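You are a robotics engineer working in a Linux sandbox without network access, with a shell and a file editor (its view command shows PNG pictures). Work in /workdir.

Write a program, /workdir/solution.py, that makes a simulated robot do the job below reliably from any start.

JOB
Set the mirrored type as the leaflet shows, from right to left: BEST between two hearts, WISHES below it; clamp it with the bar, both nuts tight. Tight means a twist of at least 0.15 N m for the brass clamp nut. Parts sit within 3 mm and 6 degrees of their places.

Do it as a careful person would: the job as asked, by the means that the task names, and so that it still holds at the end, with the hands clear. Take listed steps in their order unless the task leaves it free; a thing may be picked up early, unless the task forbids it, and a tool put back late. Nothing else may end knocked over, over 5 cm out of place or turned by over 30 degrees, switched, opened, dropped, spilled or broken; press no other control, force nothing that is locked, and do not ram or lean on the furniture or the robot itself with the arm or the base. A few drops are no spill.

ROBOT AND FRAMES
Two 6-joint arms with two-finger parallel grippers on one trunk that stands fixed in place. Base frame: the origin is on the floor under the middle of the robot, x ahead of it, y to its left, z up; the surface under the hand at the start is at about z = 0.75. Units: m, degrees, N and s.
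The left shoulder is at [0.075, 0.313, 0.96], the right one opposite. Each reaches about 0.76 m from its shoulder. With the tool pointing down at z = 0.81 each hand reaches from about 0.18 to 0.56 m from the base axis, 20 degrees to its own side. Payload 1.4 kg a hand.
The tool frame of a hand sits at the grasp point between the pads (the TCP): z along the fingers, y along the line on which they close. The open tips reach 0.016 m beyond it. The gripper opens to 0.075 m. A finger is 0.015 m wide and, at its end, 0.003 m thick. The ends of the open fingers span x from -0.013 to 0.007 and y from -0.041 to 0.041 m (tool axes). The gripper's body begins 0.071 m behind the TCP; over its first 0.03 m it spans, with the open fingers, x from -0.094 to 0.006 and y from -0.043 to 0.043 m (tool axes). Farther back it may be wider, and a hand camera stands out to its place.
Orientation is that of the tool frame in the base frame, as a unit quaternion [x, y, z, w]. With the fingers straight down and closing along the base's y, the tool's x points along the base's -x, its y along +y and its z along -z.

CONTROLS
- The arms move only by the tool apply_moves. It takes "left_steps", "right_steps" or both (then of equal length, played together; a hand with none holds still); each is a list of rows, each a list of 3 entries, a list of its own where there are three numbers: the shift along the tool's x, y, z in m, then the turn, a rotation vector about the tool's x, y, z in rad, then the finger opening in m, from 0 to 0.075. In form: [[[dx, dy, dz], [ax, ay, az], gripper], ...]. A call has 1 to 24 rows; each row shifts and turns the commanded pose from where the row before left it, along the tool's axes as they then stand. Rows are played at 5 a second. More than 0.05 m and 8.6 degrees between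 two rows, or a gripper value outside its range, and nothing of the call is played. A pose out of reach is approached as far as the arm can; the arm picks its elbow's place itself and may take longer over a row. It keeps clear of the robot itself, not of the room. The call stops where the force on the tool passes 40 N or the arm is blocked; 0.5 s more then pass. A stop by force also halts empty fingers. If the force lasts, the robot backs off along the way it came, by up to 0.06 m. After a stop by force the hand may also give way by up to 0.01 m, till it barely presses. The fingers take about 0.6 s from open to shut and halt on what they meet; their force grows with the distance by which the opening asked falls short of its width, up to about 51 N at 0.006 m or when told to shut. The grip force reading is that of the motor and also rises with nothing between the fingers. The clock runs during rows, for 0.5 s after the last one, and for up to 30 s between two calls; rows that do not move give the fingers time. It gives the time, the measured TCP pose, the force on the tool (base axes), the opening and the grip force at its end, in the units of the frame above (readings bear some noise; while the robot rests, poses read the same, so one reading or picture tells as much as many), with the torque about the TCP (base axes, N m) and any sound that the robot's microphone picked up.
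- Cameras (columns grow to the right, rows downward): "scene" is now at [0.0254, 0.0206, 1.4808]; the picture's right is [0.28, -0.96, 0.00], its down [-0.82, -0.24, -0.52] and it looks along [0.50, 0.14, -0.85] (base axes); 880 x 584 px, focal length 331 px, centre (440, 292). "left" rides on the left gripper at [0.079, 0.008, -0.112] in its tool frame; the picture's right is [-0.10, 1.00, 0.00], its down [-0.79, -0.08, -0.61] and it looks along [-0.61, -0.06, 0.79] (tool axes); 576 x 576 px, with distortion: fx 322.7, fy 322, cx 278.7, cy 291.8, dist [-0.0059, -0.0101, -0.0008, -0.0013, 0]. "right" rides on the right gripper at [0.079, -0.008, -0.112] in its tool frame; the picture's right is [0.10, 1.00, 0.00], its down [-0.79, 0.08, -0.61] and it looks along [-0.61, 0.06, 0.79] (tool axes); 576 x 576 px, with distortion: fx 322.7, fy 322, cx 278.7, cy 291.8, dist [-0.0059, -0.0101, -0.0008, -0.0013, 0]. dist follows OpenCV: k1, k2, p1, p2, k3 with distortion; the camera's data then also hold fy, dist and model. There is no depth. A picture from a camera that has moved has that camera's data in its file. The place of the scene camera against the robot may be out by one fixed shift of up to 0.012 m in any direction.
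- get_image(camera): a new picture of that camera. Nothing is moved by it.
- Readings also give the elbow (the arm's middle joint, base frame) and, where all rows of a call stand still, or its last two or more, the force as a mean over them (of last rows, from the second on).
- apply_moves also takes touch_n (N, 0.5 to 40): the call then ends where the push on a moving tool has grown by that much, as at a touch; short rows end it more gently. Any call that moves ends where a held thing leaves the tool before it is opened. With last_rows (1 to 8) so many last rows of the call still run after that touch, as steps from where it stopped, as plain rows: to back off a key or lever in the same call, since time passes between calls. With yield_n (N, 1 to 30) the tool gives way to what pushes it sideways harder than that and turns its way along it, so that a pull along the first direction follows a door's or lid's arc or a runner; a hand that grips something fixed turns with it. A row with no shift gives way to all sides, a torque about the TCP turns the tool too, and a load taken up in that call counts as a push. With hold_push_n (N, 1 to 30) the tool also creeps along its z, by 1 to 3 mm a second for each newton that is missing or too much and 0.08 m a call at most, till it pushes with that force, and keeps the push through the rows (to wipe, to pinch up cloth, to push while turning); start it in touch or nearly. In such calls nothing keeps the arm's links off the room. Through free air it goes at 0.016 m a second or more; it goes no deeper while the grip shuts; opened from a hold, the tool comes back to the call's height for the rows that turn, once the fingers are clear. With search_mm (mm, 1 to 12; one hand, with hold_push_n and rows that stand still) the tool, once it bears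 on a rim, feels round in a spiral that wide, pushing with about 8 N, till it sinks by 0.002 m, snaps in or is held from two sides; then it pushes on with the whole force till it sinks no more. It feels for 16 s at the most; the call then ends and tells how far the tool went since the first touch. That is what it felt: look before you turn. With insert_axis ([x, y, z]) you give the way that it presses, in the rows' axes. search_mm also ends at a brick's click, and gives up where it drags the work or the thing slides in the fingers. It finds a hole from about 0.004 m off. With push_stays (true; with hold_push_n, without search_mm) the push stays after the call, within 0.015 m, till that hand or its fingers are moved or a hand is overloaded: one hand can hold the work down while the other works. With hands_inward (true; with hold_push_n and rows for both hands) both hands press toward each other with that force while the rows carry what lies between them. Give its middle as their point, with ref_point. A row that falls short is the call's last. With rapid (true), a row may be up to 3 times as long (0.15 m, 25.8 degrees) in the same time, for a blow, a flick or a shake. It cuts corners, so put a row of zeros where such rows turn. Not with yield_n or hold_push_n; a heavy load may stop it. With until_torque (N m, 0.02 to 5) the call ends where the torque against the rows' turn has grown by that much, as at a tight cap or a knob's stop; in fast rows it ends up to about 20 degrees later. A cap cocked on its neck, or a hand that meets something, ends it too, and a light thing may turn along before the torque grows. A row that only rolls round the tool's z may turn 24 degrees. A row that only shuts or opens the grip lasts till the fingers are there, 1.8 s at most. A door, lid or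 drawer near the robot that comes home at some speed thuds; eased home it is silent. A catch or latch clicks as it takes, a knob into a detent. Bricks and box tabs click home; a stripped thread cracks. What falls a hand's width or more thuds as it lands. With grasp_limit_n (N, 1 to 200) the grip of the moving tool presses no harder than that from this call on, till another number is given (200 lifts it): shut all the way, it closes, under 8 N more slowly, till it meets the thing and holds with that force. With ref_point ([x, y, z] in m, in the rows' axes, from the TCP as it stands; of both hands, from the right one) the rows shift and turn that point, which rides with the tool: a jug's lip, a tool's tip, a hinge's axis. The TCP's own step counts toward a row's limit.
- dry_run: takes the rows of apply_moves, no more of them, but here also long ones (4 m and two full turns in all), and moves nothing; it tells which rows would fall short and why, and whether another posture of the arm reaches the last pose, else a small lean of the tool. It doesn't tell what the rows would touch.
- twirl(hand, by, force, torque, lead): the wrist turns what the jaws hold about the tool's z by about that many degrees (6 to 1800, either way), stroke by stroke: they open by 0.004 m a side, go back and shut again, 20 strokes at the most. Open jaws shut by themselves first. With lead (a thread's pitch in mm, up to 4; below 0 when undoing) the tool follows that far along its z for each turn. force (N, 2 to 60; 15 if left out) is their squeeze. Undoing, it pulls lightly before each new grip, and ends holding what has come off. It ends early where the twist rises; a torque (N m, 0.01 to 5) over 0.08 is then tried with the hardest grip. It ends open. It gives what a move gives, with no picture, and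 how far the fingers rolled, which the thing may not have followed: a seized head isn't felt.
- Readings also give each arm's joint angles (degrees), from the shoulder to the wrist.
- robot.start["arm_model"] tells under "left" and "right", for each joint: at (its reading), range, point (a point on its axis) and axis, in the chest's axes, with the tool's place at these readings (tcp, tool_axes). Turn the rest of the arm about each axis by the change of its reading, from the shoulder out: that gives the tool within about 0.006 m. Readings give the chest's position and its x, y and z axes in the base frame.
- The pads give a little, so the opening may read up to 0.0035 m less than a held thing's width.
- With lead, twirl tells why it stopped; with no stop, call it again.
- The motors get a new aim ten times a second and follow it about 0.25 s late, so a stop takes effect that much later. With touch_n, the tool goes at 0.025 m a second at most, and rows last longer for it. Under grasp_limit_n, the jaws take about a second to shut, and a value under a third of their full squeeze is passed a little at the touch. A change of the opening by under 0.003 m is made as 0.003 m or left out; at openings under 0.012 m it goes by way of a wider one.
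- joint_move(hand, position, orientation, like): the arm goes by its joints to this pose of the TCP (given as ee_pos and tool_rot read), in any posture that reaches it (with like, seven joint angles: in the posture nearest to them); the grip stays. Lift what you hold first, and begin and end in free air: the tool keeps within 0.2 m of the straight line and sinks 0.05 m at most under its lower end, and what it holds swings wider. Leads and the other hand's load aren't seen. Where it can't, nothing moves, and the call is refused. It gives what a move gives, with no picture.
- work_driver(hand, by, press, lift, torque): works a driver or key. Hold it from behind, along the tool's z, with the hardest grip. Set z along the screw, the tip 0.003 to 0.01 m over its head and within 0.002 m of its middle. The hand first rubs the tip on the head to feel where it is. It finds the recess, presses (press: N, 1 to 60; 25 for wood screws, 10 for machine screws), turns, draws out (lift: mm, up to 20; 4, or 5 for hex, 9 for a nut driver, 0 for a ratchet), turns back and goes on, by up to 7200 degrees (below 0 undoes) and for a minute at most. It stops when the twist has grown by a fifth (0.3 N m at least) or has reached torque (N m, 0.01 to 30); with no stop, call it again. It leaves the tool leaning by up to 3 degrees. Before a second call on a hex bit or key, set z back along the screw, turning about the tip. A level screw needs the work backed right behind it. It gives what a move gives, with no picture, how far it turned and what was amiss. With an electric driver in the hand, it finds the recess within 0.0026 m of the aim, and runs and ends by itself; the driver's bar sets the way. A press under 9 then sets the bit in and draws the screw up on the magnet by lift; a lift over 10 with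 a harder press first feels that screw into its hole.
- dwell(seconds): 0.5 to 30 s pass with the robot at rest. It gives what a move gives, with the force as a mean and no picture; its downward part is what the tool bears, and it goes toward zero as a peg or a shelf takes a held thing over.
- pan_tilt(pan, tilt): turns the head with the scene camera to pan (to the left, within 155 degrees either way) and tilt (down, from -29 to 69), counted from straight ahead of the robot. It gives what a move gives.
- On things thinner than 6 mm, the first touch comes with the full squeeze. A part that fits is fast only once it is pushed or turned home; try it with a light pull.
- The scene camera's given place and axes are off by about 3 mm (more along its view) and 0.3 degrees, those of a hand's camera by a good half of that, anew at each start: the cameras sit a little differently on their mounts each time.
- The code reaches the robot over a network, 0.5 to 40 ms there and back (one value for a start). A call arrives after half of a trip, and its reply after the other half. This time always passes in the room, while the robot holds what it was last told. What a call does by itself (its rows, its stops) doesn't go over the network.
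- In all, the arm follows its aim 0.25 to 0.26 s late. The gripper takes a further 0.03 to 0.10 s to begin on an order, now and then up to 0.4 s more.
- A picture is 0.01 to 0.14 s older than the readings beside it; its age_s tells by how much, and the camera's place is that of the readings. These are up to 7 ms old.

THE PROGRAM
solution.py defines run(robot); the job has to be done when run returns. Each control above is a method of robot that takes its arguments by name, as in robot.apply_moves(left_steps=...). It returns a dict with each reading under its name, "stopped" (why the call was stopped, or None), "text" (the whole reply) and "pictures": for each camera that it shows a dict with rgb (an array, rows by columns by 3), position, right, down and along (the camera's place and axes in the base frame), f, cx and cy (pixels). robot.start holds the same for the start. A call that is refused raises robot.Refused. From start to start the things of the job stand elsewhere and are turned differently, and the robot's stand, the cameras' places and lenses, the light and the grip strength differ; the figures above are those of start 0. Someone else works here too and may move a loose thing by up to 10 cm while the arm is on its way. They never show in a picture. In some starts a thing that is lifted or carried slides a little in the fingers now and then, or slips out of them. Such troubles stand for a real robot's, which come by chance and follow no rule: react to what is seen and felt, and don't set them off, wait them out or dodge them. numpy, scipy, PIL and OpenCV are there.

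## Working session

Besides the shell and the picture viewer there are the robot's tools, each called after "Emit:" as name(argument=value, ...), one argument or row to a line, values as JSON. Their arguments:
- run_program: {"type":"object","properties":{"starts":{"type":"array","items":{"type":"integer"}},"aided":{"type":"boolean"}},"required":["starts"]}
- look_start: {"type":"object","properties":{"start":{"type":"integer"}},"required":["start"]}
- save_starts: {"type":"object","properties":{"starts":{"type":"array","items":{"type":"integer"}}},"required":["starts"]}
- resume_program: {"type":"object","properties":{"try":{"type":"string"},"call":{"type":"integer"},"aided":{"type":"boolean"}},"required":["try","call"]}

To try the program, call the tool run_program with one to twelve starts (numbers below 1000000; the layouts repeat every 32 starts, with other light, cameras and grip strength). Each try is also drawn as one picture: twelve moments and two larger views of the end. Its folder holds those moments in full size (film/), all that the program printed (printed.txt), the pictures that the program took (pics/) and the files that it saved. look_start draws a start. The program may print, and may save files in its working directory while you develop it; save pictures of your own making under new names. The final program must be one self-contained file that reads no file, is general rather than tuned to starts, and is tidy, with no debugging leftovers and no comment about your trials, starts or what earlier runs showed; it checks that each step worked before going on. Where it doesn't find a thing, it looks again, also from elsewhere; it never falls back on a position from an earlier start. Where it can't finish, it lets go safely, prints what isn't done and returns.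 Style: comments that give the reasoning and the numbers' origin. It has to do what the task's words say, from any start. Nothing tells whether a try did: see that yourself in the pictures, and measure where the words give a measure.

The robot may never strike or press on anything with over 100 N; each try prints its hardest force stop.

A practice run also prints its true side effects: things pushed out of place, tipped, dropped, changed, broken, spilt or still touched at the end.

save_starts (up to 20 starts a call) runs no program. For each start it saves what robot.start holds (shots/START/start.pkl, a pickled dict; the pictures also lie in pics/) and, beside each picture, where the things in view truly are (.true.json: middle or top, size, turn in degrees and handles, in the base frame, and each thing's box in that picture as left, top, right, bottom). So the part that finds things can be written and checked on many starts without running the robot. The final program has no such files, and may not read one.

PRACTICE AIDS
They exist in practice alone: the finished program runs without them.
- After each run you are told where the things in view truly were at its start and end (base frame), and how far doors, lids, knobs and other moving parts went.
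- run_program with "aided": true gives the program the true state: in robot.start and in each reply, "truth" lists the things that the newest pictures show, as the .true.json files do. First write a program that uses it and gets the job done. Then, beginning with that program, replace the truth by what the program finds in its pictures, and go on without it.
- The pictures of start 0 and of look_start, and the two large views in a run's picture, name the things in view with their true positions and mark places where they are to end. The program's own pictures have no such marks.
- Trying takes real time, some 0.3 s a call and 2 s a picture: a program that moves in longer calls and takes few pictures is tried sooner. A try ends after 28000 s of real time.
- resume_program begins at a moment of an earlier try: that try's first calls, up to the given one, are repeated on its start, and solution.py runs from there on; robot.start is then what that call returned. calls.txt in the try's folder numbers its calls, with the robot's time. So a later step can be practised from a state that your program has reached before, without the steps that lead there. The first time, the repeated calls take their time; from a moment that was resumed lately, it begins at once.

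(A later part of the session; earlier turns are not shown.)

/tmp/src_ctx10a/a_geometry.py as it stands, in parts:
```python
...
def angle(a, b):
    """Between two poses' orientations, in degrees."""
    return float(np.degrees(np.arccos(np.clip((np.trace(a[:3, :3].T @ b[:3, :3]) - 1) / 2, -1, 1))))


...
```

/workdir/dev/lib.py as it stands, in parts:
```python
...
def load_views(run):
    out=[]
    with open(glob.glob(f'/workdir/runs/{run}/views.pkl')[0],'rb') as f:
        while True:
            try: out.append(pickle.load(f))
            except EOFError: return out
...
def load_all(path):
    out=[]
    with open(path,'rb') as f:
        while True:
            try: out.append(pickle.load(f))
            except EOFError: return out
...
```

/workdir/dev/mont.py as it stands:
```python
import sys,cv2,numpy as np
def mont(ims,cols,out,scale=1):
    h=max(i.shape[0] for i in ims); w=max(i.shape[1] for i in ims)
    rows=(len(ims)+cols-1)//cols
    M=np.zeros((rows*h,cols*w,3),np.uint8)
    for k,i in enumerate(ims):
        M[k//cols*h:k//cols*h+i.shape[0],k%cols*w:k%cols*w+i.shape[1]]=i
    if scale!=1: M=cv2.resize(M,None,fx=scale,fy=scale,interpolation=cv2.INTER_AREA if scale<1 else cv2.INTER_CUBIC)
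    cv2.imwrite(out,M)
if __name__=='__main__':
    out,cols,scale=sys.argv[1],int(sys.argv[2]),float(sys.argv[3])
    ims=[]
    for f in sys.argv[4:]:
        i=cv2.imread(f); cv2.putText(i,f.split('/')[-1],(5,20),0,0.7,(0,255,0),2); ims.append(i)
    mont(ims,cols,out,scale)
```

```bash
cd /workdir; for s in 36 18 50; do echo == $s; sed -n '/CHECKPOINT screw-1False/,$p' runs/033_start$s/dev.txt | grep -v "chase \[\|hover\|misses" | sed 's/(\[[-0-9]*, -10[6-9], 1[45]\], 0, [-0-9.]*)//' | cut -c1-170 | head -48; done
```

```text
== 36
CHECKPOINT screw-1False t=1162.1
## nut right cost 3.56 at [  -5. -142.   -7.] up [0. 0. 1.] z [-0.34  0.   -0.94] w 24.0 ('stop', array([-180.,   60.]), array([ 0.  , -0.17,  0.98])) t=1162
   reached [0.94 0.27 0.41]
   took 0.73 [-0.06  1.66  0.8 ] 0.1 0.0221
   put nut 0.75 [ 1.62 -1.45 -0.14] 0.0
## nut left cost 2.33 at [-178.   59.  -16.] up [0. 0. 1.] z [ 0.  0. -1.] w 24.0 home t=1179
   reached [ 0.59 -2.14  1.23]
   took 0.78 [ 0.26  0.04 -0.69] 0.2 0.0221
   first stroke 210 150 0.46394917837619765
   held 0.6614596949891066
   land [ 2.86  0.71 24.8 ] [-0.01 -0.    1.  ] -149.8 0.0221 [0.06, 0.05, -0.03] [, ([2, 111, 26], 180, -75.0)] None
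   aim [-1.58  0.  ] [-1.25  0.82]
   forth [-0.88 -0.53 14.18] [0. 0. 1.] 60.4 0.0221 [0.03, 0.08, 0.05] [, ([-1, 109, 15], 180, 136.0)] None
   pull [-0.66  0.79 20.84] [0.01 0.   1.  ] 60.4 0.0221 [0.02, -0.07, 0.02] [, ([-1, 108, 21], 180, 136.0)] None
   held 0.6835348583877994
   land [ 2.54 -0.07 25.75] [-0.01  0.    1.  ] -149.8 0.0221 [0.04, 0.05, -0.05] [, ([2, 109, 26], 180, -75.0)] None
   aim [-0.58  0.  ] [-0.58  1.33]
   forth [-0.51  0.04 15.65] [0.01 0.   1.  ] 60.6 0.0221 [-0.02, 0.03, 0.06] [, ([-1, 109, 15], 179, 136.0)] None
   pull [-0.47  1.78 25.29] [0.01 0.   1.  ] 60.7 0.0221 [-0.03, -0.07, 0.0] [, ([-1, 109, 24], 179, 136.0)] None
   held 0.6950108932461873
   land [ 0.5   1.71 23.97] [-0.01  0.    1.  ] -149.7 0.0221 [0.02, -0.01, 0.01] [, ([0, 110, 26], 180, -75.0)] None
   aim [-0.58 -0.5 ] [ 0.3  -1.23]
   forth [-0.76  0.26 14.  ] [0.01 0.01 1.  ] 60.5 0.0221 [-0.03, 0.03, 0.05] [, ([-1, 109, 15], 179, 136.0)] None
   pull [ 0.05  1.36 22.83] [0.01 0.01 1.  ] 60.7 0.0221 [-0.01, -0.07, 0.01] [, ([-1, 108, 24], 179, 136.0)] None
   held 0.6800544662309367
   land [-1.33 -0.28 17.21] [-0.  0.  1.] -149.8 0.0221 [0.01, 0.03, -0.01] [, ([-1, 109, 19], 180, -75.0)] None
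   aim [0.42 0.  ] [ 2.88 -0.42]
   forth [-1.47  0.34 12.97] [0.01 0.01 1.  ] 60.2 0.0221 [0.01, -0.01, 0.07] [, ([-1, 109, 15], 179, 136.0)] None
   pull [-0.53  2.15 20.6 ] [0.01 0.01 1.  ] 60.4 0.0221 [-0.02, -0.07, 0.01] [, ([-1, 109, 22], 179, 135.0)] None
   held 0.6644934640522875
   land [-0.24  0.64 19.66] [ 0. -0.  1.] -149.9 0.0221 [-0.01, 0.02, -0.01] [, ([-1, 109, 21], 180, -75.0)] None
   aim [-0.58  0.5 ] [ 1.47 -0.68]
   forth [-1.59 -0.04 12.94] [ 0.01 -0.    1.  ] 60.4 0.0221 [-0.06, -0.04, 0.06] [, ([-1, 109, 15], 180, 136.0)] None
   pull [-0.59  0.27 19.42] [ 0.01 -0.    1.  ] 60.4 0.0221 [0.0, 0.07, -0.03] [, ([-1, 109, 20], 179, 136.0)] None
   held 0.6856372549019607
   land [ 3.48  3.4  23.49] [-0.  0.  1.] -149.9 0.0221 [0.02, 0.04, 0.04] [, ([2, 112, 26], 180, -75.0)] None
   aim [-3.58 -0.5 ] [-3.13 -1.21]
   forth [-0.13  0.59 13.83] [ 0.01 -0.    1.  ] 60.7 0.0221 [0.09, -0.04, 0.05] [, ([-1, 109, 15], 180, 136.0)] None
   pull [-0.3   0.68 18.97] [ 0.01 -0.01  1.  ] 60.6 0.0221 [-0.02, 0.03, -0.07] [, ([-1, 109, 20], 180, 136.0)] None
   held 0.6687527233115467
   land [-0.9   0.42 14.47] [ 0.01 -0.    1.  ] -150.0 0.0221 [-0.04, -0.04, 0.03] [, ([-1, 109, 16], 179, -75.0)] None
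   aim [-0.08  1.  ] [ 2.16 -0.82]
   forth [-1.15  0.32 13.37] [0.01 0.01 1.  ] 60.3 0.0221 [0.0, 0.01, 0.06] [, ([-1, 109, 15], 179, 136.0)] None
   pull [-0.74  1.36 18.61] [0.01 0.01 1.  ] 60.3 0.0221 [0.0, -0.05, 0.01] [, ([-1, 109, 20], 179, 135.0)] None
   held 0.7081535947712417
   land [ 1.99  3.05 23.63] [0. 0. 1.] -149.9 0.0221 [0.02, 0.02, -0.02] [, ([2, 112, 26], 180, -75.0)] None
   aim [-3.08 -0.5 ] [-1.67 -1.65]
   forth [-1.38  0.9  12.86] [ 0.01 -0.    1.  ] 60.7 0.0221 [-0.04, -0.02, 0.02] [, ([-1, 109, 15], 180, 136.0)] None
== 18
CHECKPOINT screw-1False t=1193.7
## nut right cost 4.33 at [  79. -271.   -7.] up [0. 0. 1.] z [-0.64  0.   -0.77] w 24.0 home t=1193
   reached [-0.02 -0.    1.42]
   took 0.66 [-3.38  1.27 -2.89] 0.0 0.0228
   first stroke 255 75 0.7728182785666567
   held 0.6131238248724146
   land [ 2.18  2.63 25.11] [-0.01 -0.01  1.  ] -105.0 0.0224 [-0.05, 0.05, 0.0] [, ([1, 104, 26], 3, 131.0)] None
   aim [-2.84  0.  ] [-0.27  1.42]
   forth [ 1.77 -1.34 23.73] [-0.01 -0.01  1.  ] -179.8 0.0224 [0.03, -0.04, 0.05] [, ([-6, 105, 26], 2, 57.0)] None
   pull [-0.39 -2.51 30.12] [-0.01 -0.    1.  ] -179.8 0.0224 [0.0, 0.07, 0.03] [, ([-9, 104, 30], 2, 57.0)] None
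   held 0.568164488017429
   land [-1.49  4.78 24.43] [-0.   -0.01  1.  ] -104.7 0.0224 [0.01, 0.07, 0.04] [, ([-2, 105, 26], 2, 132.0)] None
   aim [-2.34 -0.5 ] [-1.4  -2.68]
   forth [ 2.27  0.8  23.47] [-0.   -0.01  1.  ] -179.5 0.0224 [0.03, 0.01, 0.05] [, ([-6, 107, 26], 1, 57.0)] None
   pull [ 0.61 -0.86 25.27] [0.01 0.   1.  ] -179.5 0.0224 [0.02, -0.02, 0.01] [, ([-9, 107, 26], 2, 57.0)] None
## turn 1 left 120 [ 0.56  0.32 -0.77] [-5.8  -3.35 12.65] t=1229
   shut 0 -0.5 0.0 [ 1.33 -0.72 17.15] dq6 -0.13 M 0.01 59.3 0.0049  None
   FAIL: the nut isn't where it should be
   found []
   found [('nut', '0.75', [-45, 101])]
   see nut ['0.00', '0.00', '0.00', '0.00'] 12.3 [0.01 0.01 1.  ] True
## nut left cost 3.77 at [-45. 101.   5.] up [0. 0. 1.] z [-0.5   0.   -0.87] w 24.0 home t=1328
   reached [ 0.18 -0.66  0.94]
   took 0.67 [-1.58  1.   -0.18] 0.2 0.0224
   first stroke 195 90 0.5543003009087585
   held 0.6069997313994089
   land [ 2.47  0.99 24.78] [-0.  0.  1.] -164.9 0.0224 [0.0, 0.05, -0.03] [, ([1, 109, 26], 178, -169.0)] None
   aim [-2.65  0.  ] [ 0.02 -0.32]
   forth [ 0.34 -3.27 24.26] [-0.01 -0.    1.  ] 105.7 0.0224 [-0.03, -0.02, 0.04] [, ([-2, 105, 26], 177, 102.0)] None
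   pull [-4.04 -0.93 29.51] [ 0.01 -0.01  1.  ] 105.9 0.0224 [0.05, 0.03, -0.01] [, ([-7, 108, 29], 178, 102.0)] None
   held 0.6568358850389472
   land [ 4.18  0.79 23.97] [0. 0. 1.] -165.1 0.0224 [0.02, 0.05, 0.04] [, ([2, 110, 26], 178, -169.0)] None
   aim [-4.65  0.  ] [-1.58  0.32]
   forth [ 0.44 -7.14 23.93] [-0.01  0.    1.  ] 104.9 0.0224 [-0.06, -0.04, 0.06] [, ([-1, 104, 26], 177, 101.0)] None
   pull [-1.11 -6.71 29.46] [-0. -0.  1.] 104.8 0.0224 [-0.04, -0.04, -0.04] [, ([-3, 106, 30], 177, 101.0)] None
   held 0.64511952726296
   land [ 1.14  1.19 23.99] [-0.  0.  1.] -164.9 0.0224 [-0.03, -0.05, 0.04] [, ([-3, 107, 26], 178, -169.0)] None
   aim [-0.65  0.  ] [ 1.25 -0.86]
   forth [ 2.87  0.37 23.51] [-0.02 -0.    1.  ] 105.4 0.0224 [0.02, -0.04, 0.04] [, ([0, 110, 26], 176, 101.0)] None
   pull [ 1.55  2.52 29.05] [-0.01 -0.01  1.  ] 105.6 0.0224 [0.08, 0.01, 0.04] [, ([-3, 112, 29], 177, 101.0)] None
   held 0.6316196615632557
   land [ 0.16 -0.54 23.7 ] [ 0. -0.  1.] -165.1 0.0224 [0.0, 0.09, -0.02] [, ([-4, 108, 26], 178, -169.0)] None
   aim [-0.15  0.5 ] [2.63 0.56]
   forth [ 2.66 -0.98 16.98] [-0.01 -0.    1.  ] 104.9 0.0224 [-0.02, 0.01, 0.04] [, ([-1, 109, 20], 177, 101.0)] None
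   pull [ 3.86 -0.75 23.84] [-0.01 -0.    1.  ] 104.8 0.0224 [0.02, 0.01, -0.01] [, ([-1, 109, 25], 177, 101.0)] None
   held 0.62232070910556
   land [ 5.17  1.04 23.39] [0. 0. 1.] -165.1 0.0224 [0.03, 0.02, 0.01] [, ([1, 109, 26], 178, -169.0)] None
   aim [-5.65  0.  ] [-2.61  0.34]
== 50
CHECKPOINT screw-1False t=1110.1
## nut right cost 4.29 at [  75. -272.   -7.] up [ 0. -0.  1.] z [-0.64 -0.   -0.77] w 24.0 home t=1110
   reached [-0.01  0.14 -0.02]
   took 0.68 [-2.05  0.69 -0.18] 0.0 0.0227
   first stroke 255 75 0.6935411901808931
   held 0.6359602471125434
   land [ 1.42  3.05 25.13] [-0.01 -0.01  1.  ] -104.9 0.0227 [0.04, -0.03, 0.0] [, ([0, 104, 26], 1, 133.0)] None
   aim [-2.85  0.  ] [-0.47  0.58]
   forth [ 1.36  0.08 24.85] [ 0. -0.  1.] -179.4 0.0227 [0.01, 0.03, 0.05] [, ([-3, 104, 26], 0, 58.0)] None
   pull [-0.47 -1.65 30.16] [0.01 0.   1.  ] -179.4 0.0227 [0.03, -0.03, -0.02] [, ([-6, 103, 29], 1, 58.0)] None
   held 0.7096266451786193
   land [-0.65  1.44 23.66] [0. 0. 1.] -105.2 0.0227 [0.03, -0.07, 0.05] [, ([0, 104, 26], 1, 132.0)] None
   aim [-1.35  0.  ] [ 1.63 -1.  ]
   forth [ 2.68 -3.2  23.79] [0. 0. 1.] 179.7 0.0227 [0.03, -0.02, 0.06] [, ([-1, 104, 26], 0, 57.0)] None
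   pull [ 2.61 -5.93 30.36] [0.02 0.01 1.  ] 179.3 0.0227 [0.03, -0.03, -0.02] [, ([-3, 103, 31], 1, 57.0)] None
   held 0.6102390545259199
   land [ 1.27  5.27 23.44] [ 0. -0.  1.] -104.9 0.0227 [-0.01, -0.03, -0.04] [, ([1, 108, 26], 1, 132.0)] None
   aim [-4.85  0.  ] [-2.57 -0.14]
   forth [ 6.46 -1.96 24.19] [ 0.   -0.01  1.  ] -179.6 0.0227 [-0.01, 0.03, 0.1] [, ([1, 105, 26], 1, 58.0)] None
   pull [ 5.22 -4.22 27.42] [ 0.01 -0.    1.  ] -179.5 0.0227 [0.01, 0.0, 0.01] [, ([-2, 105, 28], 0, 58.0)] None
## turn 1 left 120 [ 0.56  0.32 -0.77] [-5.8  -3.35 12.65] t=1157
   shut 1 1.5 0.1 [ 3.04 -2.56 20.89] dq6 -0.18 M -0.03 59.3 0.0144  None
   FAIL: the fingers didn't close on the nut
   found []
## turn 1 left 120 [ 0.56  0.32 -0.77] [-5.8  -3.35 12.65] t=1218
   shut 1 -0.1 0.3 [ 2.36 -2.79 18.77] dq6 0.15 M -0.01 58.9 0.0151  None
   FAIL: the fingers didn't close on the nut
   found []
## turn 1 left 120 [ 0.56  0.32 -0.77] [-5.8  -3.35 12.65] t=1273
   shut 2 -0.5 0.0 [-0.5   0.35 17.94] dq6 0.07 M -0.03 59.5 0.005  None
   FAIL: the nut isn't where it should be
   found []
   found []
   see nut ['0.00', '0.00', '0.00', '0.00'] 13.6 [-0.02  0.01  1.  ] True
   found []
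   found []
   found []
   found []
   found []
>> Not done: tightening the nuts (no nut was found).
```

```bash
cd /workdir/dev; ls ../runs/033_start54/film ../runs/033_start54/pics | head -30; python3 - <<'E'
from lib import *
R=load_views('033_start54');M=load_all('/workdir/runs/033_start54/moves.pkl')
for i in (163,164,177):
    r=R[i];print(i,r['clock'],'given',r['given'][:3,3],'model',r['camera'][:3,3],angle(r['given'],r['camera']))
    for m in M:
        if abs(m['clock']-r['clock'])<.3: print('   q',np.degrees(m['q']),'cmd',np.degrees(m['cmd']),m['F'],m['M'])
print(np.degrees(R[164]['errors'][9:12]),R[164]['errors'][12:15]*1000,np.degrees(R[164]['errors'][15:]))
E
grep -n "^right\|^left" ../runs/033_start54/dev.txt; grep -n "chase \[" ../runs/033_start54/dev.txt | tail -12; grep -n "nut" ../runs/033_start36/dev.txt | head -20 | cut -c1-260
```

```text
../runs/033_start54/film:
00_0s.png
01_35s.png
02_87s.png
03_129s.png
04_228s.png
05_324s.png
06_501s.png
07_692s.png
08_819s.png
09_914s.png
10_1042s.png
11_1136s.png

../runs/033_start54/pics:
000_left.json
000_left.png
000_right.json
000_right.png
000_scene.json
000_scene.png
004_scene.json
004_scene.png
006_left.json
006_left.png
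009_left.json
009_left.png
011_left.json
011_left.png
014_left.json
163 810.5 given [ 0.38 -0.08  0.92] model [ 0.39 -0.1   0.92] 4.325140747542603
   q [ 25.06  32.5   89.83  35.54 -24.06 -51.19] cmd [ 25.13  32.14  89.89  35.4  -24.3  -51.34] [3.2, 1.2, 0.1] [0.01, 0.09, 0.02]
164 813.7 given [ 0.58 -0.19  0.97] model [ 0.59 -0.2   0.97] 4.288400038708972
   q [ -3.1   75.72  25.8   74.35  29.73 -86.15] cmd [ -3.07  76.5   25.54  75.37  29.88 -86.69] [-6.5, 0.5, 0.0] [-0.03, -0.05, 0.0]
177 877.8 given [ 0.58 -0.16  0.97] model [ 0.59 -0.17  0.97] 4.309128922977564
   q [  0.18  71.46  29.4   72.98  19.38 -90.24] cmd [ -0.17  73.24  27.24  75.25  19.81 -90.04] [-1.9, -0.2, -0.4] [-0.06, -0.02, -0.02]
[-0.01 -0.13  0.02] [-0.49 -1.12  3.01] [-0.1  -0.04  0.01]
1:left 8 [-0.03  0.69  0.67  0.17  0.94  1.54] [ 0.81 -6.98  3.72] [ 0.55 -0.84 -0.02] [-0.1  -0.96 -0.55]
2:right 8 [ 0.02 -0.06  0.5   4.01  0.12  0.11] [15.11 -6.88 -4.17] [-0.01 -0.13  0.02] [-0.49 -1.12  3.01]
188:   chase [0.89 1.   0.88] 0.86 673 1
194:   chase [ 0.81  0.8  -1.14] 0.86 832 1
196:   chase [-0.81  1.71  0.34] 0.91 488 1
207:   chase [-0.25  2.73  0.25] 0.90 700 1
213:   chase [ 0.54  1.72 -0.6 ] 0.77 823 1
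215:   chase [0.08 1.61 0.12] 0.92 429 1
226:   chase [0.72 1.28 0.49] 0.88 660 1
232:   chase [ 1.57  1.51 -0.43] 0.72 781 9
234:   chase [-0.33  3.03  0.02] 0.84 400 1
238:   chase [1.03 0.22 0.31] 0.94 878 1
239:   chase [1.45 0.79 0.58] 0.88 891 1
240:   chase [-0.14  1.35 -0.06] 0.78 806 1
4:   found [('H block', '0.78', [-119, -259]), ('E block', '0.79', [-10, 286]), ('S block', '0.66', [64, -244]), ('B block', '0.66', [102, -349]), ('S block', '0.66', [17, -238]), ('A block', '0.72', [36, 291]), ('N block', '0.79', [-25, 180]), ('S block', '0.
271:   see nut ['0.00', '0.00', '0.00', '0.00'] 14.3 [-0.01 -0.01  1.  ] True
272:## nut right cost 3.21 at [-194. -241.  -16.] up [ 0. -0.  1.] z [-0.34 -0.   -0.94] w 24.0 home t=813
294:   FAIL: the nut isn't where it should be
303:   found [('nut', '0.80', [-5, -142])]
307:   see nut ['0.00', '0.00', '0.00', '0.00'] 12.8 [-0.01 -0.03  1.  ] True
308:## nut right cost 3.21 at [ -35. -316.   -7.] up [0. 0. 1.] z [-0.34  0.   -0.94] w 24.0 home t=951
365:## nut right cost 3.56 at [  -5. -142.   -7.] up [0. 0. 1.] z [-0.34  0.   -0.94] w 24.0 ('stop', array([-180.,   60.]), array([ 0.  , -0.17,  0.98])) t=1162
368:   put nut 0.75 [ 1.62 -1.45 -0.14] 0.0
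369:## nut left cost 2.33 at [-178.   59.  -16.] up [0. 0. 1.] z [ 0.  0. -1.] w 24.0 home t=1179
443:   FAIL: the nut didn't go onto its stud
444:   FAIL: there is no place to put the nut down
445:   FAIL: there is no place to put the nut down
449:   see nut ['0.00', '0.00', '0.00', '0.00'] 11.8 [0.01 0.   1.  ] True
455:>> Not done: tightening the nuts (no nut was found).
```

View /workdir/runs/033_start54/film.png

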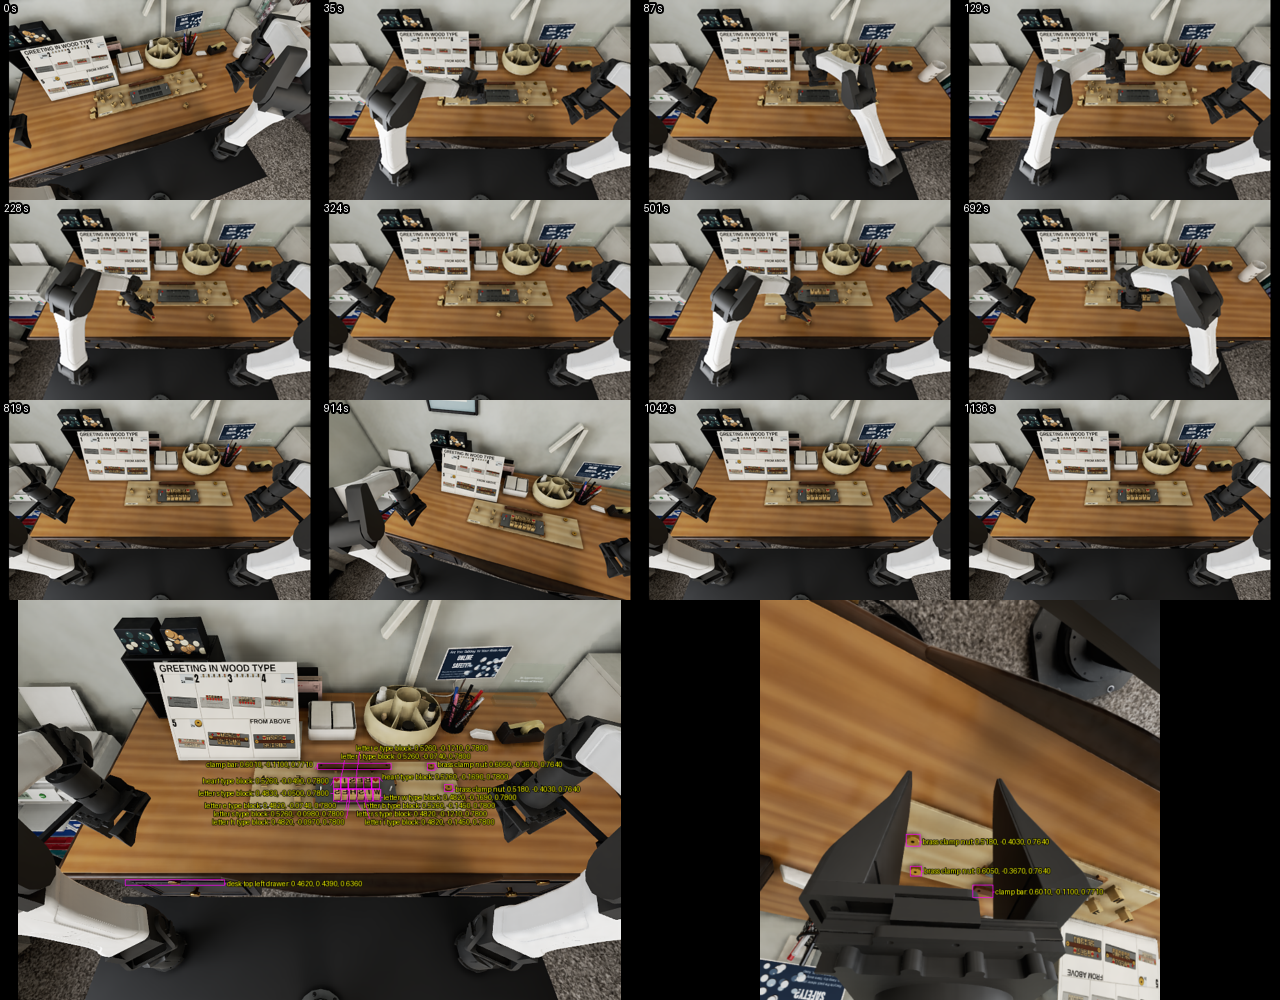

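```bash
cd /workdir && ls && wc -l src/*.py
```

```text
dev
dev.txt
pics
runs
shots
solution.py
src
start0
   143 src/a_geometry.py
    73 src/b_shapes.py
   228 src/c_vision.py
    39 src/d_chase.py
   158 src/e_parts.py
    57 src/f_world.py
   263 src/g_hand.py
    57 src/h_setup.py
    41 src/i_survey.py
   275 src/j_find.py
   161 src/k_plan.py
   160 src/l_handle.py
   203 src/m_type.py
   118 src/n_bar.py
   193 src/o_nuts.py
   328 src/y_job.py
    15 src/z_run.py
  2512 total
```

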